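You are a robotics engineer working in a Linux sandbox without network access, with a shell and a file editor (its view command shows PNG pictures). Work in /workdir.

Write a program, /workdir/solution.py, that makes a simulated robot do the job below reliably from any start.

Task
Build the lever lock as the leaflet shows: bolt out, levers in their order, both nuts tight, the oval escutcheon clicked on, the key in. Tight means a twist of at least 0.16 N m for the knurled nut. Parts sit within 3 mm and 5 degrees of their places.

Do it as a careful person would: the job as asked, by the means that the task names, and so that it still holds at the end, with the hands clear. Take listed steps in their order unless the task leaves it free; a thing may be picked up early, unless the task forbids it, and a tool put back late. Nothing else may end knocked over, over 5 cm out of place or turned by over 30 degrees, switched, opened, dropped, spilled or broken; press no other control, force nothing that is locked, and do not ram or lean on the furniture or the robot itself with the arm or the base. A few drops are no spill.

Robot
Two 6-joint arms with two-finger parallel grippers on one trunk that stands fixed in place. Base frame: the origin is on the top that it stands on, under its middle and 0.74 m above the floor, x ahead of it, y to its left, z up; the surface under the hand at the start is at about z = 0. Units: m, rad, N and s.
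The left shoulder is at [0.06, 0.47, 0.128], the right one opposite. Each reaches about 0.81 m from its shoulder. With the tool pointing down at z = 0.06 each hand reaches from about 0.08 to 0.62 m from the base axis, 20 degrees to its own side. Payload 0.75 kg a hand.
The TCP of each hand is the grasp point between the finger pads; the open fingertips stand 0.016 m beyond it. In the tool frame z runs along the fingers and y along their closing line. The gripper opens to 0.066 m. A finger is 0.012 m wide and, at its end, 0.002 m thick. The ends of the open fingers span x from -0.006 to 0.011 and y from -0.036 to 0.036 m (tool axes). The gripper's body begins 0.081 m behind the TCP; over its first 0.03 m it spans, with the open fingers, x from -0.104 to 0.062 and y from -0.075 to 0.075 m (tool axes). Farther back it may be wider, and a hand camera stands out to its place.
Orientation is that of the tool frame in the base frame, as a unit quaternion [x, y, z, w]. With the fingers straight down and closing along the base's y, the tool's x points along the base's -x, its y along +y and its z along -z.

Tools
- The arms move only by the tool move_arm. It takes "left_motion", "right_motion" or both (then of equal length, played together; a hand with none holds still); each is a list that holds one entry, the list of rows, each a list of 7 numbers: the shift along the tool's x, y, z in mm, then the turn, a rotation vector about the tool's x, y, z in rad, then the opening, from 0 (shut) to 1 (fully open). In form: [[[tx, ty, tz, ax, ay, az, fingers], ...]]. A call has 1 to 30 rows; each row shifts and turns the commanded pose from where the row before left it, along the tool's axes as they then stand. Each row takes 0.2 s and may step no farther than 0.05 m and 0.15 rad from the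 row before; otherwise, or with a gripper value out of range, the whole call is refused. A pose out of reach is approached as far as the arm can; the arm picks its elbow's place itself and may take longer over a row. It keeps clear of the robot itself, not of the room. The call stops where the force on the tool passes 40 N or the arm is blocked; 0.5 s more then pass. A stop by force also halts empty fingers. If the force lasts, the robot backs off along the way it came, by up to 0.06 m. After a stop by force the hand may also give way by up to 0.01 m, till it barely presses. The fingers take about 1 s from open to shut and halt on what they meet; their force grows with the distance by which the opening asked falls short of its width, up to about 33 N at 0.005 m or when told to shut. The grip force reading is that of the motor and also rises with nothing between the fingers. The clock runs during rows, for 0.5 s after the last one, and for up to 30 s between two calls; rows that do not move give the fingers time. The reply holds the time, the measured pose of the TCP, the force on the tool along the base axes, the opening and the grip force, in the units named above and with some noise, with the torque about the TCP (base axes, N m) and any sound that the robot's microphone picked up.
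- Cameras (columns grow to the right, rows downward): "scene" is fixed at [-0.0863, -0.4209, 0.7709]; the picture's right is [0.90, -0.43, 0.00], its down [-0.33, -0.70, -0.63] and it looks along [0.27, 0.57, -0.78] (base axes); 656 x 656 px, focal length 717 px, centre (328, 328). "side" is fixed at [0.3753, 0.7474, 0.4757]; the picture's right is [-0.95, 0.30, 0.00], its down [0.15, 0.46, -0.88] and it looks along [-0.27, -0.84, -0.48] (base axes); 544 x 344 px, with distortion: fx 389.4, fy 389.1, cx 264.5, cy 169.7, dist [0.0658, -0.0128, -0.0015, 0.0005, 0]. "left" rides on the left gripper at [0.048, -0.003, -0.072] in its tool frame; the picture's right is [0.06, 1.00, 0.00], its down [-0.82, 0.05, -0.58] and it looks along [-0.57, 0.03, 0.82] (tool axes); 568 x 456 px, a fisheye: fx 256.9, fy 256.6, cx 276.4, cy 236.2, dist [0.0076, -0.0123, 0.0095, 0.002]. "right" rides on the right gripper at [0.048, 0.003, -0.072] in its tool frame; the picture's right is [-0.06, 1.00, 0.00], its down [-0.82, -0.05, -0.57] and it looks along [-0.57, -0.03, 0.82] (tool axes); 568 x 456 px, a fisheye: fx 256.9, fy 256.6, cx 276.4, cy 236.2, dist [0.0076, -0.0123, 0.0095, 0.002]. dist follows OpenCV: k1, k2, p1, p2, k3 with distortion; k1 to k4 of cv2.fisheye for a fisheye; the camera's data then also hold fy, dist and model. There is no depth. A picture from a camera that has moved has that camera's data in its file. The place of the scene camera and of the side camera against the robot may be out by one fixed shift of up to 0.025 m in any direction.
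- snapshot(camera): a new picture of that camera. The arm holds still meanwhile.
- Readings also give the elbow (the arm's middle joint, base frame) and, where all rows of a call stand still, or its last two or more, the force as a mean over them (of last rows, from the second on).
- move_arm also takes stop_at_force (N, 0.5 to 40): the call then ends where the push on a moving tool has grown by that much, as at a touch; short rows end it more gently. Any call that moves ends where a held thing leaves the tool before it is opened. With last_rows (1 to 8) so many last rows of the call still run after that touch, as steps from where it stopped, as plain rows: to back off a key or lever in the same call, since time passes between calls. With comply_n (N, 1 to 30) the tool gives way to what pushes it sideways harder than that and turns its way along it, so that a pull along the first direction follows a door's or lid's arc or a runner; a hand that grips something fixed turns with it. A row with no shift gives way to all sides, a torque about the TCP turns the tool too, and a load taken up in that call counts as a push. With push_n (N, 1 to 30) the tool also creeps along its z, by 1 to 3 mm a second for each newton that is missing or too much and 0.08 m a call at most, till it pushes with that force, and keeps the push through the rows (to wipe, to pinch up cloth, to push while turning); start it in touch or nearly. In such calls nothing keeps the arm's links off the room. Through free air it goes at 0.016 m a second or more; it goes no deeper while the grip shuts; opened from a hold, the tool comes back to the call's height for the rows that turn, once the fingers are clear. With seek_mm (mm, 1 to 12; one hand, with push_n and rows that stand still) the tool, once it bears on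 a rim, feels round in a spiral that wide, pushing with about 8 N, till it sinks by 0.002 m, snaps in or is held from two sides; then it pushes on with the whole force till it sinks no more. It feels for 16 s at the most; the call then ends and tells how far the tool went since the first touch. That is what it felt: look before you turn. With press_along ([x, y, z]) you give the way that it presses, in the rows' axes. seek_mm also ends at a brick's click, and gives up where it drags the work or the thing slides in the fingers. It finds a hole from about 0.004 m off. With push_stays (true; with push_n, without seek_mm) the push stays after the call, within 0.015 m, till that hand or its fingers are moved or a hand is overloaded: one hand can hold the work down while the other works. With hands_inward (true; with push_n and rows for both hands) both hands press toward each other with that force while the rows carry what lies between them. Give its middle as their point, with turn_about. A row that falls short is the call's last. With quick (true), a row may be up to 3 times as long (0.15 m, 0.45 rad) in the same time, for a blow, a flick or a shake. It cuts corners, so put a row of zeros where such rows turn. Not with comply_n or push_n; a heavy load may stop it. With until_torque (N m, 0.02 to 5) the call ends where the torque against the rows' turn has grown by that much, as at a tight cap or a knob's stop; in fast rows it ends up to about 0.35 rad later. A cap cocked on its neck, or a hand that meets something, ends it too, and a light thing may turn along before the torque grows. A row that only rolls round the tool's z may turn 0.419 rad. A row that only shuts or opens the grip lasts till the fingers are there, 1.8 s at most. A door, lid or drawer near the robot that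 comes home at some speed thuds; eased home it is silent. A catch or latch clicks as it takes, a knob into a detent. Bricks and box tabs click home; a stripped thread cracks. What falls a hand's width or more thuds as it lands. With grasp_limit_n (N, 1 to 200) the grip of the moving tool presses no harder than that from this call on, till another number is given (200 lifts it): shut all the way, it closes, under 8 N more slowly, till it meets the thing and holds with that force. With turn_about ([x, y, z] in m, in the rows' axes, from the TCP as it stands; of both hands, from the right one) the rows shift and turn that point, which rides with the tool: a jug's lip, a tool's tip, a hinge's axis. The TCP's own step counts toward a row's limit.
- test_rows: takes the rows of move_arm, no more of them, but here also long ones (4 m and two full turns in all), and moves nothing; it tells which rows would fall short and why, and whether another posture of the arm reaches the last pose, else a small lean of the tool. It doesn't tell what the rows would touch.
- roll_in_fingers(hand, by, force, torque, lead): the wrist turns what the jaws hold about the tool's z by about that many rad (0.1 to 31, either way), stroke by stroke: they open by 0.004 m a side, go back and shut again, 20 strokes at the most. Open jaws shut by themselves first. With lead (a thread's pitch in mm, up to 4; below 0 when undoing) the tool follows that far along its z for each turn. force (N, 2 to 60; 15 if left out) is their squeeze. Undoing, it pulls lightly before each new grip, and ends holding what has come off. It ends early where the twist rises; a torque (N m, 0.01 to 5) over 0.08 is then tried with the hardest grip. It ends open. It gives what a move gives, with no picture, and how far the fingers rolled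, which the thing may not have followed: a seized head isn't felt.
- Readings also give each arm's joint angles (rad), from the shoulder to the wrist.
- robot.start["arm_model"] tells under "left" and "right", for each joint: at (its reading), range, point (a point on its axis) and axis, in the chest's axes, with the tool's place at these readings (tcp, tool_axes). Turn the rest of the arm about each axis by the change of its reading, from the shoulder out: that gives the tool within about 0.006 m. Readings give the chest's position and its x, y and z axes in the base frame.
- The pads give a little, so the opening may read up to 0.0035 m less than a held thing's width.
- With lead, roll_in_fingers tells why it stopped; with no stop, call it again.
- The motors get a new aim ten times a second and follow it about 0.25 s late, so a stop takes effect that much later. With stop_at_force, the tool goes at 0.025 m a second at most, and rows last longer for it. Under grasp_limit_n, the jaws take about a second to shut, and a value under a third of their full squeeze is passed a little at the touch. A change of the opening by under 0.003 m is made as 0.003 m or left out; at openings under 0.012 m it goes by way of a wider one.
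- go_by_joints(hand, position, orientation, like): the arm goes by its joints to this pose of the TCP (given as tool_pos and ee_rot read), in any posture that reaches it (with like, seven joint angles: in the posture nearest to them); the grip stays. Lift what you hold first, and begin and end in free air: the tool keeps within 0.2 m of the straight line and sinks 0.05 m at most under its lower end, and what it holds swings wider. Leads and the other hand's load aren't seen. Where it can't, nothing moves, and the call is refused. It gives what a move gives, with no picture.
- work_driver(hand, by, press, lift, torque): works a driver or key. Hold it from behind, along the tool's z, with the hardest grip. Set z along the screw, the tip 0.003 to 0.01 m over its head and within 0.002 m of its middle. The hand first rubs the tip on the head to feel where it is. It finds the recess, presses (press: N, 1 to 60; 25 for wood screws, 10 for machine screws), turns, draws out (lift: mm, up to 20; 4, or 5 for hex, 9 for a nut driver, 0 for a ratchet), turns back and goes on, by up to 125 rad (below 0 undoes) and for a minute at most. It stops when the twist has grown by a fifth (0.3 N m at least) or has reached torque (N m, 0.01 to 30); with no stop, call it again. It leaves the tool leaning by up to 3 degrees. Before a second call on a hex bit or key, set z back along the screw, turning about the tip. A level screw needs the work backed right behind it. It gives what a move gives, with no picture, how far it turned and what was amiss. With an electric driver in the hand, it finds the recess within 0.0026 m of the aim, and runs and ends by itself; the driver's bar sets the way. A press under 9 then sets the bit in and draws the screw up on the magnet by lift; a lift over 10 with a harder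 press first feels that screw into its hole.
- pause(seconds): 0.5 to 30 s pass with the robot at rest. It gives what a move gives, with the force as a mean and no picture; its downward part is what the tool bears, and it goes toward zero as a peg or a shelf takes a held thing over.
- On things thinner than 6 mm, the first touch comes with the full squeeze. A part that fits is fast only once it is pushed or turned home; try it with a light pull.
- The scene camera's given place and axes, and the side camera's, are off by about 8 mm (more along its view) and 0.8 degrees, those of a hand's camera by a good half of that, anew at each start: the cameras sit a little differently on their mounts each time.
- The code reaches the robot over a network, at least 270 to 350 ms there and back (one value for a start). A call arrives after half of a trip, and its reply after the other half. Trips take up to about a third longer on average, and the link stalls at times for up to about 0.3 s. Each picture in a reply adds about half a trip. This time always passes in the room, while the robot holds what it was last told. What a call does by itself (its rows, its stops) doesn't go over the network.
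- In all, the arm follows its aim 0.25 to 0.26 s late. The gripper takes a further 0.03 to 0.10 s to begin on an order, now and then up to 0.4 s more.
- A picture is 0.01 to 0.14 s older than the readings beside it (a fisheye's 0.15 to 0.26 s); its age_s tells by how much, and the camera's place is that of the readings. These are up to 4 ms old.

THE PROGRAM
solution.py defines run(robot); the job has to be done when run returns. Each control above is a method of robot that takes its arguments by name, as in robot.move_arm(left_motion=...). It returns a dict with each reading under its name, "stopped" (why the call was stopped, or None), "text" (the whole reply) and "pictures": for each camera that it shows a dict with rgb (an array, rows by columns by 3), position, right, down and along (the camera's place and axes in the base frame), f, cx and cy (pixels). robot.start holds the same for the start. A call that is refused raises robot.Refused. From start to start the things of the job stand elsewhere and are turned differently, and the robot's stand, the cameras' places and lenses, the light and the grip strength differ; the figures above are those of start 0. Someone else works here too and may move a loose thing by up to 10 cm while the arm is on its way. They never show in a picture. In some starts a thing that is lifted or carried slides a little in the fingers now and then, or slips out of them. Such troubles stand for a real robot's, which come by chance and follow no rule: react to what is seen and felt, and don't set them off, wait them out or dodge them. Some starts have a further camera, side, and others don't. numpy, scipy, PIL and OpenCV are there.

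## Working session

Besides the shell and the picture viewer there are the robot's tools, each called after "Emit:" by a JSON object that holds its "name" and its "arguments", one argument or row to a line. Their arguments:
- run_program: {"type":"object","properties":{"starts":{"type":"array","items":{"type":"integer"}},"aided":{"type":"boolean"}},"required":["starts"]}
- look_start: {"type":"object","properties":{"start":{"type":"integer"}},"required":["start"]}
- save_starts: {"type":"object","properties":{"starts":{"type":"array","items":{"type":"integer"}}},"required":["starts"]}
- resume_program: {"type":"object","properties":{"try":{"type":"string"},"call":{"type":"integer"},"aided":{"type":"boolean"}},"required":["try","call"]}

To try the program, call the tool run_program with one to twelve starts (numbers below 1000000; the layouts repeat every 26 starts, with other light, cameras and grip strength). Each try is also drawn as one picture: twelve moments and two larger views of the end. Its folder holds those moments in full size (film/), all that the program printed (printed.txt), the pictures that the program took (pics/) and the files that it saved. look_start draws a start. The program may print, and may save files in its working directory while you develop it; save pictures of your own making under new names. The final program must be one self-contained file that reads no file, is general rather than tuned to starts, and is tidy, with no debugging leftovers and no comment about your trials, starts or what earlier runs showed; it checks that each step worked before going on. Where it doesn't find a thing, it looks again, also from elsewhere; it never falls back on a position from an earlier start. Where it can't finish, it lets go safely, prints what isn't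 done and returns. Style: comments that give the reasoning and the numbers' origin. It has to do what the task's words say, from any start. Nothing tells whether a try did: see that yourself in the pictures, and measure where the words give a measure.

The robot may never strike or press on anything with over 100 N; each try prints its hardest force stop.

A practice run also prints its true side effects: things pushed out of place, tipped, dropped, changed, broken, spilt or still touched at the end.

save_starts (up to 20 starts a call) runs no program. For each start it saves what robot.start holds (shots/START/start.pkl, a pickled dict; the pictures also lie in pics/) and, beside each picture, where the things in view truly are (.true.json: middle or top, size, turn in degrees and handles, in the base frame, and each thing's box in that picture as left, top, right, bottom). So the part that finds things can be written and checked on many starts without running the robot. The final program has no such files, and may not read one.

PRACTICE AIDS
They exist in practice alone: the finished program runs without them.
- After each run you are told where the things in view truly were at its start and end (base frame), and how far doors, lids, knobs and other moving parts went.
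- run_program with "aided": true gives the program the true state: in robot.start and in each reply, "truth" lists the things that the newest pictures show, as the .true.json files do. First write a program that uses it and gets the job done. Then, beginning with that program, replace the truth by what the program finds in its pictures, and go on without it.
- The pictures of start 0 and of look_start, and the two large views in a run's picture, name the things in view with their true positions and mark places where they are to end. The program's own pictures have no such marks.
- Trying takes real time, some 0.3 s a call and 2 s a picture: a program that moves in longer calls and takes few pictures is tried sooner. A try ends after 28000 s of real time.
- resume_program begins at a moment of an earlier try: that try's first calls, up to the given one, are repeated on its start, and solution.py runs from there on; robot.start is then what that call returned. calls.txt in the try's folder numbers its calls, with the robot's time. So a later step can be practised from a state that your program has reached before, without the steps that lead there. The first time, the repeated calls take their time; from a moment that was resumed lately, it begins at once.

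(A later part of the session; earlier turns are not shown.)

```bash
cd /workdir && cat src/m_handling.py src/n_steps.py
```

```text
# --------------------------------------------------------------------------------------
# Handling
# --------------------------------------------------------------------------------------

# How far a part may be from where it is expected: mm along and degrees about x, y and z.
AT_REST = (5, 5, 2, 1.5, 1.5, 6)
JUST_SEEN = (1.5, 1.5, 1.5, 1, 1, 2)
ON_ITS_PINS = (0.5, 0.5, 4, 2, 2, 3)
ON_A_RIM = (3, 3, 1.5, 3, 3, 5)
IN_HAND = (1, 0.7, 1, 1, 2, 1.5)        # in the tool's axes, at the pads
SLID = (6, 1, 6, 3, 10, 3)


def slid_poses(view, shape, T, pads, others):
    """For each swing of a held part about the pads, the likeliest slide between them."""
    shifts = grid(np.arange(-7, 7.1, 0.7), [0], np.arange(-5, 9.1, 0.7)) @ pads[:3, :3].T
    for angle in (0, 3, -3, 6, -6, 10, -10, 14, -14, 19, -19, 24, -24, 30, -30):
        swung = pads @ turn(Y, angle) @ inverse(pads) @ T
        outline = index, pixels, _, weights = view.outline(shape, swung, others)
        if len(index):
            slides = view.project(carry(swung, shape.points[index]) + shifts[:, None]) - pixels
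            scores = view.matches(outline, slides, 1) / weights.sum() - 0.005 * np.linalg.norm(shifts, axis=1)
            yield pose(shifts[scores.argmax()]) @ swung


def check_hand(scene, arm):
    """Sees how the part sits in the fingers. It is taken to sit as before, unless it is seen
    clearly better once it has slid between the pads or swung about them."""
    part = arm.held
    if not arm.holds:
        raise Trouble("the %s slipped out of the fingers" % part.name)
    view, others = scene.look(arm), scene.things(part)
    pads, prior = arm.tool @ shift(PAD, 0, TIP - 3), arm.tool @ inverse(arm.anchor)
    firm, loose = (doubt(sigmas, inverse(prior) @ pads) for sigmas in (IN_HAND, SLID))
    part.pose = fit(part.shape, part.pose, [view], firm, prior=prior, others=others).pose
    best = view.evidence(part.close_up, part.pose, others)
    best += 30 + 0.3 * max(best, 0)
    for T in slid_poses(view, part.close_up, prior, pads, others):
        T = fit(part.close_up, T, [view], loose, (2, 1.5), prior, others).pose
        mm, degrees = gap(pads, T @ inverse(prior) @ pads)
        evidence = view.evidence(part.close_up, T, others) - 3 * mm - 2 * degrees
        if evidence > best:
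            best, part.pose, arm.anchor = evidence, T, inverse(T) @ arm.tool
    arm.hold = inverse(part.pose) @ arm.tool


def check_place(scene, arm, part, first):
    """Sees where exactly the part lies under the hand; gives by how much (mm, degrees) that differs."""
    view = scene.look(arm)
    found = scene.track(part, [view], part.pose, *((AT_REST, 24) if first else (JUST_SEEN, 8)))
    if first:
        rate(part, found, [Foreground(view, scene.ground())], scene.relief(part), scene.things(part))
    if found.rating < PLAUSIBLE - 0.1 and found.support < 0.55:
        raise Trouble("the %s is not where it was" % part.name)
    before, part.pose = part.pose, part.levelled(found.pose)
    return part.apart(before, part.pose)


def pick(scene, part, take):
    arm = take.arm
    part.pose, arm.fingers = part.pose @ take.alike, take.opening
    for _ in range(3):
        scene.travel(arm, above(part.pose @ take.hold, LOOK))
        if max(check_place(scene, arm, part, True)) < 8:
            break
    arm.reach(above(part.pose @ take.hold, 12), 2.2)
    check_place(scene, arm, part, False)
    tool = part.pose @ take.hold
    rise = scene.relief(part).rise(tool, (take.grip.width - 2, take.opening)) + 0.7
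    tool = above(tool, np.clip(rise, 0, 2))
    if arm.reach(tool, 1.0, stride=6) > 2.5 and arm.reach(tool, 1.5, stride=6) > 3:
        raise Trouble("the fingers do not get down beside the " + part.name)
    # The pads will centre the part between them and turn it square to them.
    miss = as_step(inverse(part.pose @ take.hold) @ arm.tool)
    arm.grip(0)
    arm.held, arm.width = part, take.grip.width
    arm.hold = arm.anchor = take.hold @ as_pose(miss * (1, 0, 1, 0, 1, 0))
    if not arm.holds:
        raise Trouble("the grip missed the " + part.name)
    arm.reach(above(arm.tool, 40 if stands_in_holder(part) else 20), stride=8)
    check_hand(scene, arm)
    arm.anchor = arm.hold


def withdraw(scene, arm, height=35):
    """Takes the empty hand straight up."""
    arm.held, target = None, above(arm.tool, height)
    arm.reach(target if arm.line(target) else above(arm.tool, height / 2), 5, stride=10)


def let_go(scene, arm, spare):
    scene.carry_along(arm)
    arm.grip(arm.width + spare)
    withdraw(scene, arm)
    arm.grip(WIDEST)


def set_down(scene, arm, put):
    part = arm.held
    scene.travel(arm, above(put @ arm.hold, 12))
    check_hand(scene, arm)
    tool = put @ arm.hold
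    arm.reach(above(tool, 5), 1.5)
    arm.reach(above(tool, max(scene.relief(part).rise(tool, (arm.width - 3, arm.width + 10)), -1)), stride=3, touching=True)
    let_go(scene, arm, 10)
    part.pose = put


def fetch(scene, part, in_doubt):
    """Gets the part into the left hand, held so that it can be seated."""
    for _ in range(7):
        # The first pictures, from afar, are only trusted for a part that can lie but one way.
        sure = not in_doubt and part.pose is not None and (len(part.rests) == 1 or stands_in_holder(part))
        take = plan(scene, part) if sure else None
        if take is None:
            find(scene, part)
            take = plan(scene, part)
        if take is None:
            raise Trouble("no way to take the " + part.name)
        part.failures.append(part.pose @ take.alike @ take.hold)
        pick(scene, part, take)
        part.failures.pop()
        if take.put is None:
            return
        set_down(scene, take.arm, take.put)
        in_doubt = False
    raise Trouble("the %s does not come to lie upright" % part.name)


def wiggle(arm, at, hold, radius=1.4):
    """Rubs a part round the pose `at`, in circles that grow and shrink, so that it finds its way in."""
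    path = []
    for a in np.linspace(0, 6 * np.pi, 28):
        size = radius * (0.7 * np.sin(a / 6) ** 2 + 0.3 * (0 < a < 18))
        path.append(arm.solve(at @ shift(size * np.cos(a), size * np.sin(a)) @ turn(Z, 0.7 * size * np.sin(0.6 * a)) @ hold, arm.q, 0.1))
    if all(q is not None for q in path):
        arm.follow(path, stride=radius, touching=True)


def align(scene, arm, hover):
    """Brings the held part to the pose over its seat, as exactly as friction allows."""
    for _ in range(3):
        arm.reach(hover @ arm.hold, 0.8)
        check_hand(scene, arm)
        off = as_step(inverse(hover) @ arm.held.pose)
        if np.hypot(*off[:2]) < 0.9 and np.abs(off[3:]).max() < 1:
            return


def sink(scene, arm, seat, height):
    """Lowers the held part to that height over its seat; tells whether it got there."""
    part, aim = arm.held, shift(z=height) @ seat
    arm.reach(aim @ arm.hold, stride=4, touching=True)
    for tries_left in (2, 1, 0):
        check_hand(scene, arm)
        off = as_step(inverse(aim) @ part.pose)
        if off[2] < 1.5 and np.hypot(*off[3:5]) < 3:
            return True
        if tries_left:
            wiggle(arm, shift(z=-1.5) @ aim, arm.hold)
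    return False


def lead_in(scene, arm):
    """Takes the held part over its pins or into its hole, down to where it is let go."""
    part = arm.held
    for _ in range(5):
        cost, seat, drop = seating(arm, part, arm.hold, arm.width, scene.relief(part))
        if cost == np.inf:
            raise Trouble("the %s cannot be seated as it is held" % part.name)
        hover = shift(z=part.entry + 3) @ seat
        if max(gap(part.pose, hover)) > 8:
            scene.travel(arm, shift(z=5) @ hover @ arm.hold)
            check_hand(scene, arm)
        align(scene, arm, hover)
        if part.name == "nut":      # it only goes as far as the thread's start
            drop = THREAD
        heights = [h for h in (part.entry - 7, part.entry - 16) if h > drop + 3] + [drop]
        if all(sink(scene, arm, seat, height) for height in heights):
            return seat, drop
        arm.reach(shift(z=hover[2, 3] - part.pose[2, 3]) @ arm.tool, 3, stride=6)
        check_hand(scene, arm)
    raise Trouble("the %s does not go in" % part.name)


def put_away(scene, arm):
    """After trouble: frees the hand, and sets down what it still holds as well as it can."""
    part = arm.held
    scene.carry_along(arm)
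    if arm.holds:
        arm.reach(above(arm.tool, max(RIM + 20 - carry(part.pose, part.shape.corners)[:, 2].min(), 1)), 5, stride=8)
        check_hand(scene, arm)
        relief = scene.relief(part)
        puts = [shift(*HOLDER)] if part.name == "key" else [put for rest in part.rests for put in stages(part, rest, relief)]
        set_down(scene, arm, min(puts, key=lambda put: setting(arm, put, arm.hold, arm.width, relief) + gap(put, part.pose)[1] / 30))
    elif arm not in scene.parked:
        if part:                    # it will have fallen straight down
            part.pose = part.lying(part.pose, carry(part.pose, part.mark), scene.relief(part).under(part.middle[None], 0)[0])
        arm.held = None
        arm.grip(max(arm.opening + 4, arm.fingers))
        withdraw(scene, arm, max(70 - arm.tool[2, 3], 5))

# --------------------------------------------------------------------------------------
# The leaflet's steps
# --------------------------------------------------------------------------------------

TWIST = 0.25                        # N m; 0.16 is asked for, and the reading is good to about 0.05


def check_seat(scene, part, pinned=True):
    """Makes sure that the part is down in its place, or on it if it is not yet `pinned` there;
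    if one picture leaves doubt, by more. Gives the pose at which it is seen."""
    seat = min((part.seat @ alike for alike in part.alike), key=lambda T: gap(T, part.pose)[1])
    sigmas, aside, high, askew = (ON_ITS_PINS, 1.8, 1.5, 4) if pinned else (ON_A_RIM, 6, 4, 12)
    views = []
    for view in itertools.chain([scene.look(scene.left)], looks(scene, carry(seat, part.shape.middle), 62)):
        views.append(view)
        found = scene.track(part, views, seat, sigmas, 8 if pinned else 16)
        part.pose, off = found.pose, as_step(inverse(seat) @ found.pose)
        part.placed = found.support > 0.45 and np.hypot(*off[:2]) < aside and off[2] < high and np.abs(off[3:]).max() < askew
        if part.placed:
            part.pose = seat
            return found.pose
        if len(views) == 3:
            break
    raise Trouble("the %s is not down in its place" % part.name)


def place(scene, part):
    """From the left hand into the lock. A nut stays in the fingers, on top of its stud."""
    arm = scene.left
    seat, drop = lead_in(scene, arm)
    arm.heard = ""
    if part.name == "nut":
        arm.held, part.placed = None, True
        return
    if part.name == "bolt":
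        # The levers' gates only go over its stump if it is right out, with its slot's end at the pivot.
        arm.reach(shift(0, 1.2, drop) @ seat @ arm.hold, stride=2, touching=True)
    let_go(scene, arm, 3)
    if part.name != "escutcheon":
        check_seat(scene, part)


def screw_down(scene, nut):
    """Rolls the nut down its stud, about six turns, till it has twice held against the twist."""
    arm, held_against = scene.left, 0
    for _ in range(6):
        # The hand wanders a little with each stroke, so it is set true on the stud before each call.
        on_stud = shift(z=nut.pose[2, 3] - nut.seat[2, 3]) @ nut.seat
        tool = on_stud @ turn(Z, yaw_of(arm.tool @ DOWN)) @ nut.grips[0].holds[0]
        if gap(arm.tool, tool)[0] > 10:
            arm.fingers = nut.grips[0].width + 12
            scene.travel(arm, above(tool, 15))
        if arm.fingers > 0:
            arm.reach(tool, 1.0, stride=4)
        reply = arm.read(scene.robot.roll_in_fingers(hand=arm.hand, by=20, force=15, lead=PITCH, torque=TWIST))
        arm.fingers, arm.slack = arm.opening, np.zeros(6)
        sunk = min(reply["fingers rolled"] * PITCH / (2 * np.pi), on_stud[2, 3] - nut.seat[2, 3])
        found = scene.track(nut, [scene.look(arm)], shift(z=-sunk) @ on_stud, ON_ITS_PINS, 8)
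        nut.pose, nut.placed = found.pose, found.support > 0.4
        if not nut.placed:
            raise Trouble("the nut has come off its stud")
        held_against = held_against + 1 if "torque asked for" in (reply["stopped"] or "") else 0
        if held_against == 2:
            withdraw(scene, arm)
            arm.grip(WIDEST)
            try:
                return check_seat(scene, nut)
            finally:                # it is on its thread, whatever is seen
                nut.placed = True
    raise Trouble("the nut does not come tight")


def click_on(scene, part):
    """The escutcheon may lie on the rim of its recess, which is only 0.7 mm wider all round. Two
    fingertips, set beside the ends of its slot, rub it in lightly and then press till it snaps."""
    arm, seen = scene.left, check_seat(scene, part, pinned=False)
    tips = min((downward(0, 0, 3, yaw) @ shift(-PAD, 0, -TIP) for yaw in (90, -90)),
               key=lambda T: strain(arm, part.pose @ T, 30) + gap(part.pose @ T, arm.tool)[1] / 90)
    if "snap" not in arm.heard:
        arm.fingers, on_it = 27, pose((seen - part.pose)[:3, 3] * (1, 1, 0)) @ part.pose @ tips
        scene.travel(arm, above(on_it, 12))
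        scene.look(arm)
        arm.reach(above(on_it, 4), 1.0)
        arm.reach(above(on_it, -1.5), stride=3, touching=True)
        wiggle(arm, shift(z=-1.5) @ part.pose, tips, 3)
        for newtons in (15, 22, 28, 34):
            if "snap" not in arm.heard:
                arm.press(newtons)
        withdraw(scene, arm)
        arm.grip(WIDEST)
    if "snap" not in arm.heard:
        raise Trouble("the escutcheon does not click on")
    check_seat(scene, part)


def assemble(scene, part):
    """One step, taken up again from wherever the part has got to if something goes wrong."""
    for attempt in range(6):
        try:
            for arm in scene.arms if attempt else ():
                put_away(scene, arm)
            if not part.placed:
                fetch(scene, part, attempt > 0)
                place(scene, part)
            if part.name == "nut":
                screw_down(scene, part)
            if part.name == "escutcheon":
                click_on(scene, part)
            return True
        except Trouble as trouble:
            print("Trouble:", trouble)
    return False


def run(robot):
    scene = Scene(robot)
    to_do = list(scene.parts)
    try:
        survey(scene)
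        while to_do and assemble(scene, to_do[0]):
            part = to_do.pop(0)
            if part.name == "cap":
                scene.fix(part)
    except (Trouble, robot.Refused) as trouble:
        print("Trouble:", trouble)
    for arm in scene.arms:
        try:
            put_away(scene, arm)
            scene.park(arm)
        except (Trouble, robot.Refused) as trouble:
            print("Trouble:", trouble)
    print("Not done: " + ", ".join(part.name for part in to_do) if to_do else "The lock is built.")
```

```bash
cd /workdir && cat src/f_arm.py src/g_relief.py src/j_scene.py
```

```text
# --------------------------------------------------------------------------------------
# An arm: where its tool truly is, and how to get it somewhere in spite of friction
# --------------------------------------------------------------------------------------

# Friction holds a joint until its command is this far ahead (rad); measured by reversing it.
BAND = np.array([6, 9, 7, 2.5, 2, 6]) / 1000
STIFFNESS = np.array([200, 280, 175, 80, 80, 80])       # N m per rad, from pushes on the cap
LEVERAGE = np.array([400, 400, 350, 200, 200, 60])      # mm that the work moves per rad, roughly
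WANDER = 0.003                      # the part of a reading's error that changes with posture (rad)


class Trouble(Exception):
    """A step did not go as it should."""


class NoWay(Trouble):
    """The hand cannot get there from where it is."""


class Arm:
    """The true joint angles are taken as the readings plus a fixed and a wandering error. A
    Kalman filter learns both, and where the base stands, from every picture of the board."""

    def __init__(self, robot, hand):
        self.robot, self.hand = robot, hand
        self.chain = Chain(robot.start, hand)
        self.mount = None           # the camera's pose in the tool frame
        self.state = np.r_[0, 0, TABLE, np.zeros(12)]
        self.cov = np.diag(np.r_[30, 30, 3, [0.03] * 6, [WANDER] * 6] ** 2)
        self.band, self.slack = BAND.copy(), np.zeros(6)
        self.fingers = WIDEST       # the opening asked for
        self.held = self.hold = self.width = None       # a part, the tool's pose in its frame, its width
        self.anchor = None          # that pose as it was first seen, or last seen to change
        self.heard = ""
        self.read(robot.start)
        self.q_seen = self.q

    def read(self, reply):
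        # The tool's position is given more finely than the angles are, so it refines them.
        q = np.array(reply[self.hand + "_joint angles"])[MOVING]
        T, J = self.chain.jacobian(q)
        self.q = q + np.linalg.pinv(J[:3]) @ (1000 * np.array(reply[self.hand + "_tool_pos"]) - T[:3, 3])
        self.opening = 1000 * reply[self.hand + "_opening"]
        self.heard += str(reply.get("heard") or "")
        return reply

    def fading(self, q):
        """How much of the wandering error that was seen last still holds at q."""
        apart = (q - self.q_seen) ** 2
        return np.exp(-np.sqrt(apart + 0.2 * apart[:5].sum()) / 0.5)

    def error(self, q):
        return self.state[3:9] + self.fading(q) * self.state[9:]

    def tool_at(self, q):
        return pose(self.state[:3]) @ self.chain.forward(q + self.error(q))

    @property
    def tool(self):
        return self.tool_at(self.q)

    def solve(self, target, near=None, room=1, opening=None):
        """The readings at which the tool is truly at the target, or None. Only the posture with
        the elbow up and the wrist bent down is used. Plans keep well away from limits and
        straight joints, so that corrections, which ask for less `room`, are always possible."""
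        chain = self.chain
        target = pose(-self.state[:3]) @ target
        if near is None:
            near = np.array([chain.zero[0], 0.2, 1.4, 0, 1.5, 0])
            T, points, axes = chain.spread(near)
            now, then = T[:3, 3] - points[0], (target @ shift(z=-200))[:3, 3] - points[0]
            near[0] += axes[0, 2] * np.arctan2(cross2(now, then), now[:2] @ then[:2])
            T, _, axes = chain.spread(near)
            near[5] = axes[5] @ T[:3, 2] * np.radians(yaw_of(inverse(T) @ target))
        q = chain.solve(target, near)
        if q is None:
            return None
        q = q - self.error(q - self.error(q))
        q[5] = np.radians(wrap(np.degrees(q[5])))
        spare = np.minimum(q - chain.limits[:, 0], chain.limits[:, 1] - q).min()
        spares = spare / 0.06, q[2] / 0.4, q[4] / 0.15, (2.3 - abs(q[3])) / 0.4, self.clearance(q, opening) / 8
        return q if min(spares) > room else None

    def clearance(self, q, opening=None):
        """How many mm the hand is from its own shoulder, as the robot reckons it."""
        fingers = both_fingers(FINGER, opening or self.fingers or self.opening)
        points = carry(self.chain.forward(q), np.vstack([*fingers, GUARDED]))
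        out = np.linalg.norm(points[:, :2] - self.chain.points[0, :2], axis=1)
        return min(np.maximum(out - radius, points[:, 2] - height).min() for radius, height in SHOULDER)

    def line(self, target, start=None, step=8):
        """Joint angles along the straight line from `start` to the target, or None."""
        path = [self.q if start is None else start]
        here = self.tool_at(path[0])
        way = as_step(inverse(here) @ target)
        count = int(np.linalg.norm(way) / step) + 1
        for i in range(count):
            path.append(self.solve(here @ as_pose(way * (i + 1) / count), path[-1], 0.1))
            if path[-1] is None or np.abs(path[-1] - path[-2]).max() > 0.6:
                return None
        return path[1:]

    def play(self, commands, **options):
        """Sends the arm through the joint commands, of which the first is the present one.
        Gives whether they ran to their end."""
        poses = [self.chain.forward(command) for command in commands]
        steps = [as_step(inverse(a) @ b) for a, b in zip(poses, poses[1:])]
        rows = [np.r_[step[:3], np.radians(step[3:]), self.fingers / WIDEST].tolist() for step in steps]
        for i in range(0, len(rows), 30):
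            reply = self.read(self.robot.move_arm(**{self.hand + "_motion": [rows[i:i + 30]]}, **options))
            if reply["stopped"] or "out of reach" in reply["text"]:
                return False
        return True

    def follow(self, path, stride=30, touching=False, **options):
        """Moves along a path of joint angles, eased at both ends, `stride` mm a row at most.
        Each moving joint's command runs ahead by its friction band and falls back at the end,
        so that the joint does not creep on. Gives whether the move ran to its end."""
        path = np.array([self.q, *path])
        moving = np.ptp(path, axis=0) * LEVERAGE > 0.12
        path[:, ~moving] = self.q[~moving]
        steps = np.array([gap(*map(self.chain.forward, pair)) for pair in zip(path, path[1:])])
        # A row may turn by 8.6 degrees, which is worth 50 mm of shift.
        covered = np.r_[0, np.cumsum(np.maximum(steps[:, 0], 5.8 * steps[:, 1]) + 1e-6)]
        count = int(1.5 * covered[-1] / stride) + 2
        part = np.linspace(0, 1, count + 1)
        rows = np.column_stack([np.interp(covered[-1] * part ** 2 * (3 - 2 * part), covered, q) for q in path.T])
        ways = np.sign(np.diff(rows, axis=0))
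        ahead = rows + self.band * np.vstack([ways[0], ways])
        done = self.play([self.q + self.slack, *ahead, ahead[-1], path[-1]], **options)
        miss = path[-1] - self.q
        if not done:
            self.slack = np.zeros(6)
        elif touching:
            self.slack = miss
        else:                       # a long move's miss is mostly the command's drift, a short one's friction
            friction = np.interp(covered[-1], (3, 30), (0.65, 0.25))
            self.slack = np.clip(np.where(moving, friction, 1) * miss, -self.band, self.band)
            self.band = np.clip(self.band + 0.1 * np.clip(miss * ways[-1], -0.003, 0.003), 0.4 * BAND, 2 * BAND)
        return done

    def reach(self, target, within=np.inf, **options):
        """Goes straight to the target, and corrects till the readings are `within` mm of it; height
        and turn count half. It stops trying when something is in the way. Gives what is left."""
        miss = np.inf
        for _ in range(4):
            path = self.line(target)
            if path is None:
                raise Trouble("out of the %s arm's reach" % self.hand)
            if not self.follow(path, **options):
                raise Trouble("the %s hand was stopped" % self.hand)
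            tool, before = self.tool, miss
            miss = np.linalg.norm([*(tool - target)[:3, 3] * (1, 1, 0.5), 0.5 * gap(tool, target)[1]])
            if miss < within or miss > max(0.8 * before, 2.5):
                break
        return miss

    def press(self, newtons):
        """Pushes straight down on what the tool touches. As the joints are not equally soft,
        a command that lies straight below the tool would also shove it sideways."""
        start = self.q + self.slack
        command = self.q - self.chain.jacobian(self.q)[1][2] * newtons / 1000 / STIFFNESS
        done = self.play([*np.linspace(start, command, 5), command, command, command])
        self.slack = (command - self.q) * done

    def grip(self, opening):
        self.fingers = float(np.clip(opening, 0, WIDEST))
        self.play([self.q + self.slack] * 4)

    @property
    def holds(self):
        """Whether the part is still between the pads, which give by up to 3.5 mm."""
        return self.held is not None and abs(self.opening + 1 - self.width) < 5

    def snapshot(self):
        return View(self.robot.snapshot(camera=self.hand)["pictures"][self.hand])

    def place(self, view):
        """Gives a picture just taken its camera's pose in the world."""
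        view.pose = self.tool @ self.mount
        blank_fingers(view, self.tool, self.opening)
        return view

    def doubts(self):
        """Brings the filter to the present posture. Gives how the world seems to move with each
        of the filter's unknowns, and the covariance of that seeming pose."""
        fade = np.r_[np.ones(9), self.fading(self.q)]
        self.state, self.q_seen = fade * self.state, self.q
        self.cov = np.outer(fade, fade) * self.cov + np.diag(WANDER ** 2 * (1 - fade ** 2))
        _, points, axes = self.chain.spread(self.q + self.error(self.q))
        twists = np.vstack([np.cross(points + self.state[:3], axes).T, np.degrees(axes.T)])
        H = -np.c_[np.eye(6, 3), twists, twists]
        return H, H @ self.cov @ H.T + doubt((0.1, 0.1, 0.1, 0.05, 0.05, 0.05), self.tool)

    def learn(self, view, world):
        """Takes in a fit of the world's fixed things to a picture just taken."""
        H, cov = self.doubts()
        gain = self.cov @ H.T @ np.linalg.inv(cov)
        self.cov = self.cov - gain @ (cov - world.cov) @ gain.T
        camera = inverse(world.pose) @ view.pose
        for _ in range(2):          # twice, as large first errors are not linear
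            self.state = self.state + gain @ as_step(self.tool @ self.mount @ inverse(camera))
        view.pose = self.tool @ self.mount

# --------------------------------------------------------------------------------------
# Keeping clear: a map of heights, and points on the hand that have to stay above it
# --------------------------------------------------------------------------------------

class Relief:
    """The height of everything on the table in 1 mm cells, also widened by some margins."""
    CORNER = np.array([-360, -640])
    CELLS = grid(np.arange(860), np.arange(1240), [0]).reshape(1240, 860, 3)[..., :2] + CORNER

    def __init__(self, ground, things):
        heights = np.full(ground.shape, TABLE, np.float32)
        bodies = [(carry(T, prism.corners), prism, T) for shape, T in things for prism in shape.prisms]
        for corners, prism, T in sorted(bodies, key=lambda body: body[0][:, 2].max()):
            if tilt_of(T @ prism.frame) < 3:
                rings = [carry(T @ prism.frame, np.c_[ring, np.full(len(ring), prism.z1)])[:, :2] for ring in prism.rings]
            else:
                rings = [cv2.convexHull(corners[:, :2].astype(np.float32))[:, 0]]
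            cv2.fillPoly(heights, [np.round(8 * (ring - self.CORNER)).astype(np.int32) for ring in rings],
                         float(corners[:, 2].max()), shift=3)
        self.maps = {0: np.maximum(heights, ground)}

    def under(self, points, margin):
        if margin not in self.maps:
            self.maps[margin] = widen(self.maps[0], margin) if margin > 0 else -widen(-self.maps[0], -margin)
        cells = np.clip(np.round(points[:, :2] - self.CORNER).astype(int), 0, (859, 1239))
        return self.maps[margin][cells[:, 1], cells[:, 0]]

    def rise(self, tool, openings, margin=0, load=(), floor=TABLE):
        """How far the hand has to rise for its fingers, at all the openings, and for the points
        of its load to be just clear of what is within `margin` of them. The body keeps 4 mm."""
        near = carry(tool, np.vstack([side for opening in openings for side in both_fingers(FINGER, opening)]
                                     + [np.reshape(load, (-1, 3))]))
        far = carry(tool, BODY)
        return max((np.maximum(self.under(near, margin), floor) - near[:, 2]).max(), (self.under(far, 9) - far[:, 2]).max() + 4)


def route(arm, target, relief, load=()):
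    """Joint angles that take the hand up, over all that is on the way, and down to the target.
    If the hand's long side would sweep into something tall, the wrist rolls first or last,
    or the hand goes by way of the open space over the case."""
    goal = arm.solve(target, room=0.3)
    if goal is None:
        return None
    start, openings = arm.tool, (arm.opening, arm.fingers)
    low = min(start[2, 3], target[2, 3])
    for height in low + np.array([0, 10, 20, 35, 50, 75, 100, 140, 190]):
        up, down = (arm.line(shift(z=max(height - T[2, 3], 0)) @ T, q, 20) for T, q in ((start, arm.q), (target, goal)))
        if up is None or down is None:
            break
        a, b = up[-1], down[-1]
        vias = [[], [np.r_[b[:5], a[5]]], [np.r_[a[:5], b[5]]]]
        hub = arm.solve(shift(z=height) @ DOWN)
        if height > 100 and hub is not None:
            vias.append([np.r_[hub[:5], a[5]], np.r_[hub[:5], b[5]]])
        for via in vias:
            across = [q for c, d in zip([a] + via, via + [b])
                      for q in np.linspace(c, d, int(np.abs((d - c) * np.maximum(LEVERAGE, 130)).max() / 9) + 2)]
            tools = [arm.tool_at(q) for q in across]
            if min(map(arm.clearance, across)) < min(arm.clearance(a), arm.clearance(b), 20) - 1:
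                continue
            # Near its ends the way may be as tight as the ends themselves are. Far from them it
            # stays over any low part, in case that is not where it was seen.
            free = [min(gap(T, end)[0] + gap(T, end)[1] for end in (start, target)) for T in tools]
            if all(relief.rise(T, openings, 9 if room > 30 else 2, load, 20 if room > 60 else TABLE) < -min(8, room / 3)
                   for T, room in zip(tools, free)):
                return up + across + down[-2::-1] + [goal]
    return None

# --------------------------------------------------------------------------------------
# The scene: what is known of the table, and how the hand cameras keep it up to date
# --------------------------------------------------------------------------------------

# Hand poses in the base frame from which the case is looked for, and at which a hand waits.
STATIONS = {"left": [(260, 130, 200, 0), (300, 200, 230, -50), (230, 60, 250, 0)],
            "right": [(270, -180, 220, 90), (220, -130, 240, 70), (330, -130, 240, 110)]}
PARKS = {"left": (320, 430, 200), "right": (320, -430, 200)}

# The robot's own pole and shoulders, as round steps: place in the base frame, radius, height.
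STANDS = [((0, 0), 52, 45), ((0, 0), 33, 92), ((0, 0), 20, 900),
          *(((60, y), radius, height) for y in (470, -470) for radius, height in [(112, -4), (66, 70), (45, 170)])]


def downward(x, y, z, yaw=0, pitch=0):
    return shift(x, y, z) @ turn(Z, yaw) @ turn(Y, pitch) @ DOWN


class Scene:
    def __init__(self, robot):
        self.robot = robot
        self.arms = self.left, self.right = Arm(robot, "left"), Arm(robot, "right")
        self.parts = kit()
        self.fixtures = Shape(fixture_prisms())
        self.world = Shape(fixture_prisms() + board_prisms())
        self.leaflet = None         # its foot's middle and direction
        self.parked = set()

    def loose(self, but=None):
        return [(part.shape, part.pose) for part in self.parts if part.pose is not None and part is not but]

    def things(self, but=None):
        """All that may hide a part."""
        return [(self.fixtures, np.eye(4))] + self.loose(but)

    def ground(self):
        """The heights of the table, of the robot's pole and shoulders, and of the leaflet."""
        ground = np.full(Relief.CELLS.shape[:2], TABLE, np.float32)
        for place, radius, height in STANDS:
            cv2.circle(ground, tuple(int(c) for c in self.right.state[:2] + place - Relief.CORNER), radius, height, -1)
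        if self.leaflet is not None:
            x, y, yaw = self.leaflet
            behind, along = ((Relief.CELLS - (x, y)) @ turn(Z, yaw)[:2, :2]).transpose(2, 0, 1)
            height = np.minimum((behind + 2) / LEAFLET[0], 1) * LEAFLET[2] * (np.abs(along) < LEAFLET[1] / 2 + 8)
            ground = np.maximum(ground, TABLE + height)
        return ground.astype(np.float32)

    def relief(self, but=None):
        return Relief(self.ground(), [(self.world, np.eye(4))] + self.loose(but))

    def park(self, arm):
        if arm not in self.parked:
            target = pose(arm.state[:3]) @ downward(*PARKS[arm.hand])
            if arm.mount is None:   # it starts high above everything
                arm.reach(target)
            else:
                self.move(arm, target)
            self.parked.add(arm)

    def use(self, arm):
        """Only one hand at a time is over the board."""
        self.park(self.right if arm is self.left else self.left)
        self.parked.discard(arm)

    def move(self, arm, target):
        self.carry_along(arm)
        load = carry(inverse(arm.hold), arm.held.shape.points[::3]) if arm.held else ()
        path = route(arm, target, self.relief(arm.held), load)
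        if path is None:
            raise NoWay("no clear way for the %s hand" % arm.hand)
        if not arm.follow(path):
            raise Trouble("the %s hand was stopped on its way" % arm.hand)

    def travel(self, arm, target):
        self.use(arm)
        self.move(arm, target)

    def find_case(self, arm):
        """First bearings for an arm: its fingers tell how its camera sits, the case where it is."""
        self.use(arm)
        best = 0
        for station in STATIONS[arm.hand]:
            arm.reach(pose(arm.state[:3]) @ downward(*station))
            view = arm.snapshot()
            fingers = find_fingers(view, arm.chain.forward(arm.q), arm.opening)
            if fingers.support > best:
                best, arm.mount = fingers.support, inverse(fingers.pose) @ view.pose
            if best < 0.85 and station != STATIONS[arm.hand][-1]:
                continue
            # The case is the one large blue-green thing on the table.
            spots = grid(np.arange(50, 480, 4), np.arange(-250, 400, 4), [24]).reshape(-1, 108, 3) + arm.state[:3]
            pixels = arm.place(view).project(spots)
            red, green, _ = view.sample(view.smoothed, pixels).transpose(2, 0, 1)
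            teal = np.clip((green - red) / (green + red + 20), -0.1, 0.2) * view.is_free(pixels)
            teal = cv2.blur(teal, (23, 29)) - cv2.blur(teal, (41, 47))
            arm.state[:2] -= spots.reshape(-1, 3)[teal.argmax(), :2]
            view.pose = arm.tool @ arm.mount
            case = Shape(case_prisms())
            guesses = sweep(view, case, [shift(z=z) @ turn(Z, a) for z in (-15, 0, 15) for a in range(-8, 9, 2)], 36, 3)
            cov = arm.doubts()[1]
            found = max((fit(self.world, T @ shift(*nudge), [view], cov, (8, 6, 4, 3, 2, 1.5), np.eye(4))
                         for _, T in guesses for nudge in ((0, 0), (3, 3), (-3, -3))), key=lambda f: f.support)
            if found.support > 0.55:
                arm.learn(view, found)
                return view
        raise Trouble("the case was not found")

    def look(self, arm):
        """A picture from where the hand is; the case and the board in it tell where that is."""
        view = arm.place(arm.snapshot())
        self.carry_along(arm)
        found = fit(self.world, np.eye(4), [view], arm.doubts()[1], (6, 4, 3, 2, 1.5), others=self.loose())
        if found.support > 0.4:
            arm.learn(view, found)
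            self.carry_along(arm)
        return view

    def carry_along(self, arm):
        if arm.held:
            arm.held.pose = arm.tool @ inverse(arm.hold)

    def track(self, part, views, guess, sigmas, radius=12):
        """Fits a part near where it is expected; `sigmas` tell how near, in the world's axes."""
        others, middle = self.things(part), pose(part.shape.middle)
        cov = doubt(sigmas, middle @ pose(axes=guess[:3, :3].T))
        turns = [guess @ middle @ turn(guess[2, :3], a * sigmas[5]) @ inverse(middle) for a in (-1, 0, 1)]
        starts = [guess] + [T for _, T in sweep(views[-1], part.shape, turns, radius, others=others, keep=2)]
        return max((fit(part.shape, T, views, cov, prior=guess, others=others) for T in starts), key=lambda f: f.support)

    def fix(self, part):
        """Makes a seated part one of the fixed things by which the hands take their bearings."""
        prisms = [prism.moved(part.seat) for prism in part.shape.prisms]
        self.fixtures, self.world = Shape(self.fixtures.prisms + prisms), Shape(self.world.prisms + prisms)
        part.pose = None
```

```bash
cd /workdir && cat src/k_planning.py src/l_finding.py src/d_fingers.py
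```

```text
# --------------------------------------------------------------------------------------
# Planning: how to take a part, and where to set it down if it has to be taken anew
# --------------------------------------------------------------------------------------

LOOK = 45                           # the hand looks at a part from this far above its grip
STEEPEST = 54                       # leaning more, the hand's camera would be on the table

# Places on the board and the table where a part may be set down if nothing else lies there.
STAGES = [(-5, -105), (-10, -150), (20, -200), (90, -150), (90, -90), (90, -20), (90, 40), (-95, -60), (-95, 0),
          (-95, 60), (31, 190), (-44, 190), (60, -345), (-20, -345), (-175, 60), (60, 340)]


def upward(tool):
    """The way off a part: as straight up as the pads allow. One mm of height."""
    way = Z - tool[2, 1] * tool[:3, 1]
    return way / way[2]


def above(tool, height):
    return pose(height * upward(tool)) @ tool


def lean_of(tool):
    return 180 - tilt_of(tool)


def strain(arm, tool, height, opening=WIDEST):
    """A cost for the arm's posture at the tool's pose and that high over it; infinite out of reach."""
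    q = arm.solve(tool, opening=opening)
    high = None if q is None else arm.solve(above(tool, height), q, opening=opening)
    if high is None or abs(high[5] - q[5]) > 1:
        return np.inf
    tight = 0.7 - high[2], 0.5 - q[4], abs(q[5]) - 2.8, (22 - arm.clearance(q, opening)) / 40
    return 10 * np.maximum(tight, 0).sum() + lean_of(tool) / 30


class Take:
    """A way to take a part: `hold` is the tool's pose in the frame of the part once that has
    been turned by `alike`; `put` is where the part is set down, or None if it goes to its seat."""

    def __init__(self, arm, grip, alike, hold, opening, cost):
        self.arm, self.grip, self.alike, self.hold, self.opening, self.cost = arm, grip, alike, hold, opening, cost
        self.put = None


def takes(arm, part, at, relief, rest=None):
    """The ways, best first, in which the arm can take the part at that pose without touching
    anything else, so that it can then be seated or, with `rest`, be set down that way."""
    found = []
    # A round part is taken with level pads; of its turns, every second one is enough.
    is_round = len(part.alike) > 2
    alikes = part.alike[::2] if is_round and abs(at[2, 2]) > 0.95 else part.alike
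    for grip in (grip for grip in part.grips if grip.final or rest is not None):
        for hold in (hold for hold in grip.holds if rest is None or lean_of(rest @ hold) < STEEPEST):
            for alike in alikes:
                tool = at @ alike @ hold
                if lean_of(tool) > STEEPEST or abs(tool[2, 1]) > (0.14 if is_round else 0.6):
                    continue
                for spare in (16, 10, 5, 3):
                    openings = (grip.width - 2, min(grip.width + spare, WIDEST))
                    rise = max(relief.rise(tool, openings, 1) + 0.7, 0)
                    if rise <= grip.give:
                        tool = above(tool, rise)
                        cost = grip.cost + strain(arm, tool, LOOK, openings[1]) + 8 / spare + rise / 3
                        cost += 1.5 * (relief.rise(tool, openings, 4) > 0)
                        cost += 3 * sum(max(gap(tool, failed)) < 10 for failed in part.failures)
                        found.append(Take(arm, grip, alike, inverse(at @ alike) @ tool, openings[1], cost))
                        break
    return sorted((take for take in found if take.cost < np.inf), key=lambda take: take.cost)


def seating(arm, part, hold, width, relief):
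    """The best (cost, seat, height of letting go) for a part that is held that way."""
    options = [(np.inf, part.seat, 0)]
    for alike in part.alike:
        tool = part.seat @ alike @ hold
        drop = max(relief.rise(tool, (width - 3, width + 3)) + 0.3, 0)
        if drop <= part.drop + 1 and lean_of(tool) < STEEPEST:
            # The nearer the camera is to the part's origin, its hole or tip, the better it guides.
            far = np.linalg.norm((hold @ arm.mount)[:3, 3])
            options.append((strain(arm, tool, part.entry + 10) + drop / 3 + far / 15, part.seat @ alike, min(drop, part.drop)))
    return min(options, key=lambda option: option[0])


def setting(arm, put, hold, width, relief):
    """A cost for setting a part down at `put` that is held that way."""
    tool = put @ hold
    drop = max(relief.rise(tool, (width - 3, min(width + 10, WIDEST)), 3) + 0.3, 0)
    return strain(arm, tool, 25) + drop if drop < 2 else np.inf


def stages(part, rest, relief):
    """The poses at which the part can lie on bare, level ground with room round it."""
    for spot in STAGES:
        on_board = beyond_board(np.array(spot)) < 0
        level = 0 if on_board else TABLE
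        for yaw in range(0, 360, 30):
            put = part.lying(turn(Z, yaw) @ rest, spot, level)
            corners = carry(put, part.shape.corners)
            if relief.under(corners, 12).max() <= level and (not on_board or beyond_board(corners).max() < -8):
                yield put


def plan_direct(arm, part, at, relief, tries=8):
    """The best way for the arm to take the part from that pose straight to its seat, or None."""
    options = takes(arm, part, at, relief)[:tries]
    for take in options:
        take.cost += seating(arm, part, take.hold, take.grip.width, relief)[0]
    return min((take for take in options if take.cost < np.inf), key=lambda take: take.cost, default=None)


def plan_staging(scene, part, rest, relief):
    """The best way to set the part down in that rest, at a place from which it can go on."""
    upright = tilt_of(rest) < 45
    firsts = [take for arm in scene.arms for take in takes(arm, part, part.pose, relief, rest)[:5]]
    best, known = None, {}
    for put in stages(part, rest, relief) if firsts else ():
        cost, take = min(((take.cost + setting(take.arm, put, take.hold, take.grip.width, relief), take)
                          for take in firsts), key=lambda option: option[0])
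        if cost >= (best[0] if best else np.inf):
            continue
        # An upright round part is the same at any turn, so its place alone tells what can follow.
        key = np.round(put[:3, 3] if upright and len(part.alike) > 2 else put, 1).tobytes()
        if key not in known:
            nexts = [plan_direct(scene.left, part, put, relief, 1)] if upright else \
                    [take for arm in scene.arms for take in takes(arm, part, put, relief, np.eye(4))]
            known[key] = min((take.cost for take in nexts if take), default=np.inf)
        if cost + known[key] < (best[0] if best else np.inf):
            best = cost + known[key], take, put
    if best:
        best[1].put = best[2]
        return best[1]


def plan(scene, part):
    """The next take, or None. The left hand seats every part. One that it cannot reach, or that lies the
    wrong way, is first set down elsewhere; leaning from one side to the other in between, a
    hand turns it by up to a quarter turn. Where even that fails, it is moved as it lies."""
    relief = scene.relief(part)
    take = plan_direct(scene.left, part, part.pose, relief)
    for rest in sorted(part.rests, key=tilt_of):
        take = take or plan_staging(scene, part, rest, relief)
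    return take

# --------------------------------------------------------------------------------------
# Finding the parts
# --------------------------------------------------------------------------------------

# From these places (x, y, pitch), 180 mm up, the hand cameras cover the board and its surroundings.
LOOKOUTS = {"right": [(110, -195, 0), (130, -310, 0), (-60, -250, 10)],
            "left": [(140, -10, 0), (140, 170, 0), (-60, 160, 8)]}
PLAUSIBLE = 0.5                     # the least rating at which a part is taken to be there


def look_from(scene, arm, tool):
    """A list with the picture from that pose; an empty one if the hand has no way there."""
    arm.fingers = WIDEST
    try:
        scene.travel(arm, tool)
    except NoWay:
        return []
    return [scene.look(arm)]


def overlook(scene, arm, offset=(0, 0, 0)):
    """Pictures from the arm's lookouts, all shifted by the offset."""
    views = []
    for x, y, pitch in LOOKOUTS[arm.hand]:
        tool = shift(*offset) @ downward(x, y, 180, 0, pitch)
        if strain(arm, tool, 0) < np.inf and scene.relief().rise(tool, (WIDEST,), 9) < -8:
            views += look_from(scene, arm, tool)
    return views


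def looks(scene, spot, height):
    """Yields pictures of the spot from that high over it, each from another side."""
    relief, sides = scene.relief(), []
    for arm in scene.arms:
        options = []
        for yaw, pitch in grid(range(-180, 180, 30), (0, 15, 30), [0])[:, :2]:
            # The camera stands 40 mm aside, as flat metal glares when it is seen from straight above.
            tool = pose(spot) @ downward(0, 0, 0, yaw, pitch) @ shift(-8, 0, -height)
            cost = strain(arm, tool, 0)
            if cost < 6 and relief.rise(tool, (WIDEST,), 9) < -8:
                options.append((cost + pitch / 15 + abs(arm.solve(tool, opening=WIDEST)[5] - arm.q[5]), yaw, tool))
        for _, yaw, tool in sorted(options, key=lambda option: option[0]):
            if all(abs(wrap(yaw - side)) > 75 for side in sides):
                sides.append(yaw)
                yield from look_from(scene, arm, tool)


def search(scene, part, foregrounds, empty=()):
    """Gives the part the likeliest pose in the foregrounds away from the `empty` spots, or none.
    Places at which known things lie are tried last: it may have fallen on one of them."""
    part.pose, best = None, PLAUSIBLE
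    relief, things = scene.relief(), scene.things()
    for known in (things, []):
        for spot in candidates(part, *top_view(foregrounds, known), 6):
            for found in examine(part, spot, foregrounds, relief, things)[:1]:
                middle = carry(found.pose, part.shape.middle)
                if found.rating > best and all(np.linalg.norm(middle - other) > 12 for other in empty):
                    part.pose, best = part.levelled(found.pose), found.rating
            if best > (PLAUSIBLE if part.name == "key" else 0.9):
                break
        if part.pose is not None:
            return


def survey(scene):
    """Finds the case, the leaflet and, roughly, all parts. Those that are the most distinct come
    first, so that they are not taken for others."""
    views = []
    for arm in (scene.right, scene.left):
        views += [scene.find_case(arm)] + overlook(scene, arm)
    scene.leaflet = find_leaflet(views)
    foregrounds = [Foreground(view, scene.ground()) for view in views]
    order = ("cap", "lever", "bolt", "escutcheon", "block", "nut", "key", "comb")
    for part in sorted(scene.parts, key=lambda part: order.index(part.name.split()[-1])):
        search(scene, part, foregrounds)


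def inspect(scene, part):
    """Looks closely at where the part is thought to be, from more sides till it is clear how it
    lies. Tells whether it is there."""
    spot, foregrounds, best = carry(part.pose, part.mark), [], None
    for view in itertools.islice(looks(scene, part.middle, 62), 3):
        foregrounds.append(Foreground(view, scene.ground()))
        best, *others = examine(part, spot, foregrounds, scene.relief(part), scene.things(part))
        rival = max((other.rating for other in others if part.apart(other.pose, best.pose)[1] > 30), default=0)
        if best.rating > max(rival + 0.1, PLAUSIBLE + 0.1) or (best.rating < PLAUSIBLE and len(foregrounds) > 1):
            break
    if best is None or best.rating < PLAUSIBLE:
        return False
    part.pose = part.levelled(best.pose)
    return True


def find(scene, part):
    """Makes sure where the part is: by a close look at where it was seen last, else by pictures
    of all round there, else by pictures of the whole table, taken from new places each time."""
    empty = [] if part.pose is None else [part.middle]
    if empty and inspect(scene, part):
        return
    for offset in [None] * len(empty) + [(0, 0, -20), (-35, 40, 0), (30, -45, 20)]:
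        if offset is None:
            views = list(itertools.islice(looks(scene, empty[0], 150), 3))
        else:
            views, empty = [view for arm in (scene.right, scene.left) for view in overlook(scene, arm, offset)], []
        foregrounds = [Foreground(view, scene.ground()) for view in views]
        for _ in range(3 if views else 0):
            search(scene, part, foregrounds, empty)
            if part.pose is None:
                break
            if stands_in_holder(part) or inspect(scene, part):
                return
            empty.append(part.middle)
    part.pose = None
    raise Trouble("the %s was not found" % part.name)


def stands_in_holder(part):
    return part.name == "key" and part.pose is not None and np.linalg.norm(part.pose[:2, 3] - HOLDER) < 10

# --------------------------------------------------------------------------------------
# The fingers, in the tool frame. Measured in hand pictures taken at several openings: each is
# a triangular frame whose inner face leans in by 1 in 10, so that the tips meet first.
# --------------------------------------------------------------------------------------

TIP = 16.0                          # the tips stand this far beyond the TCP
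PAD = 3.15                          # x of the middle of the 10 mm wide tips
WIDEST = 66.0


def on_finger(x, z, thickness=0.0):
    return (x, 0.1 * (TIP - z) + thickness, z)


def bulge(angles, thickness):
    return [on_finger(16.3 + 11.2 * np.cos(a), -49.7 + 11.2 * np.sin(a), thickness) for a in np.radians(angles)]


# The edges of a finger that its own camera sees against the background.
FINGER_EDGES = [[on_finger(-1.8, TIP), on_finger(8.1, TIP)],
                [on_finger(-1.8, TIP), on_finger(-25.1, -50)],
                [on_finger(8.1, TIP, 1.55), on_finger(17.84, -32, 18.46)],
                bulge(range(-20, 51, 10), 18.85),
                [on_finger(-15, -55.5), on_finger(16, -55.5)]]
# Convex pieces that make up a finger: the tip, the middle and the root.
FINGER_PIECES = [[on_finger(x, z, t) for z, xs, thick in sections for x in xs for t in (0, thick)] for sections in (
    [(TIP, (-1.8, 8.1), 1.6), (-36, (-20.2, 18.7), 19)],
    [(-36, (-20.2, 18.7), 19), (-42, (-22.3, 24.7), 19), (-47, (-24, 27.4), 19), (-54, (-26, 27.4), 19),
     (-60, (-24, 21), 19)],
    [(-60, (-19, 19), 19), (-78, (-19, 19), 19)])]


def both_fingers(points, opening):
    return [np.asarray(points) * (1, side, 1) + (0, side * opening / 2, 0) for side in (1, -1)]


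def finger_points():
    points = []
    for z in (16, 14, 12, 9, 6, 2, -3, -9, -16, -25, -36, -47, -60):
        back, thick = TIP - z, min(1.6 + 0.35 * (TIP - z), 19)
        for x in np.linspace(-1.8 - 0.35 * back, 8.1 + 0.2 * back + 8 * (z < -40), 5):
            points += [on_finger(x, z, t) for t in (0, thick / 2, thick)]
    return np.array(points)


FINGER = finger_points()
# The rest of the hand, as the other hand's camera shows it: the fingers' rail, the camera on
# its stalk, the block that stands out opposite to it, and the wrist.
BODY = np.vstack([grid(np.linspace(-32, 32, 6), np.linspace(-75, 75, 13), [-76, -112]),
                  grid([40, 52], [-8, 8], [-68]), grid([62], [-8, 8], [-78, -90]),
                  *(grid([x], [-24, -8, 8, 24], [z]) for x, z in
                    [(-46, -115), (-60, -108), (-75, -101), (-90, -96), (-104, -101), (-114, -124)]),
                  grid([-36, 0, 36], [-36, 0, 36], [-135, -170, -205, -240])])
# The robot keeps the fingers and this much of the body away from its own shoulder, whose two
# round steps are (radius, height). These are the sizes at which test_rows begins to refuse a pose.
GUARDED = BODY[BODY[:, 0] > -80]
SHOULDER = [(114, 84), (90, 134)]


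def along_all_edges(corners, steps=5):
    """Points on all lines between the corners: a fisheye bends a convex body's edges."""
    corners = np.asarray(corners, float)
    parts = np.linspace(0, 1, steps + 1)[:, None, None, None]
    return (corners * parts + corners[:, None] * (1 - parts)).reshape(-1, 3)


def blank_fingers(view, tool, opening, margin=2):
    """Marks what the fingers cover in a hand picture as not to be seen."""
    covered = np.zeros_like(view.free)
    for piece in FINGER_PIECES:
        for points in both_fingers(along_all_edges(piece), opening):
            pixels = view.project(carry(tool, points)).astype(np.float32)
            cv2.fillConvexPoly(covered, np.round(16 * cv2.convexHull(pixels)).astype(np.int32), 1, shift=4)
    view.free[cv2.dilate(covered, cv2.getStructuringElement(cv2.MORPH_ELLIPSE, (2 * margin + 1,) * 2)) > 0] = 0


def find_fingers(view, tool, opening):
    """Where the tool truly is for this camera, from the outline of its dark, open fingers."""
    lines = [(a, b, -side * Y) for edge in FINGER_EDGES
             for side, points in zip((1, -1), both_fingers(edge, opening)) for a, b in zip(points, points[1:])]
    shape = Shape([], lines, spacing=1.5)
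    index, pixels, normals, _ = view.outline(shape, tool)
    # Of many shifts, take the one where it is darkest just inside the outline and lightest outside.
    cores = both_fingers(on_finger(0, -25, 6), opening)
    inward = view.project(carry(tool, np.where(shape.points[index, 1:2] > 0, *cores))) - pixels
    normals *= np.sign((normals * inward).sum(1))[:, None]
    light = np.log(cv2.GaussianBlur(view.rgb.max(2), (0, 0), 2) + 10)
    steps = np.arange(-12, 12.1, 1.5)
    shifts = np.stack(np.meshgrid(steps, steps, steps), -1).reshape(-1, 3)
    at = view.project(carry(tool, shape.points[index[::2]] + shifts[:, None]))
    contrast = view.sample(light, at - 4 * normals[::2]) - view.sample(light, at + 4 * normals[::2])
    best = shifts[(np.clip(contrast, -0.7, 0.7) * view.is_free(at)).mean(1).argmax()]
    # Only the edge at the fingers' root tells their distance, so the fit starts from several.
    cov = doubt((5, 5, 5, 0.7, 0.7, 0.7))
    first = fit(shape, tool @ pose(best), [view], cov, (6, 4, 3))
    return max((fit(shape, first.pose @ shift(-0.1 * z, 0, z), [view], cov, (6, 4, 3, 2, 1.5), tool)
                for z in np.arange(-4, 4.1, 0.8)), key=lambda found: found.support)
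```

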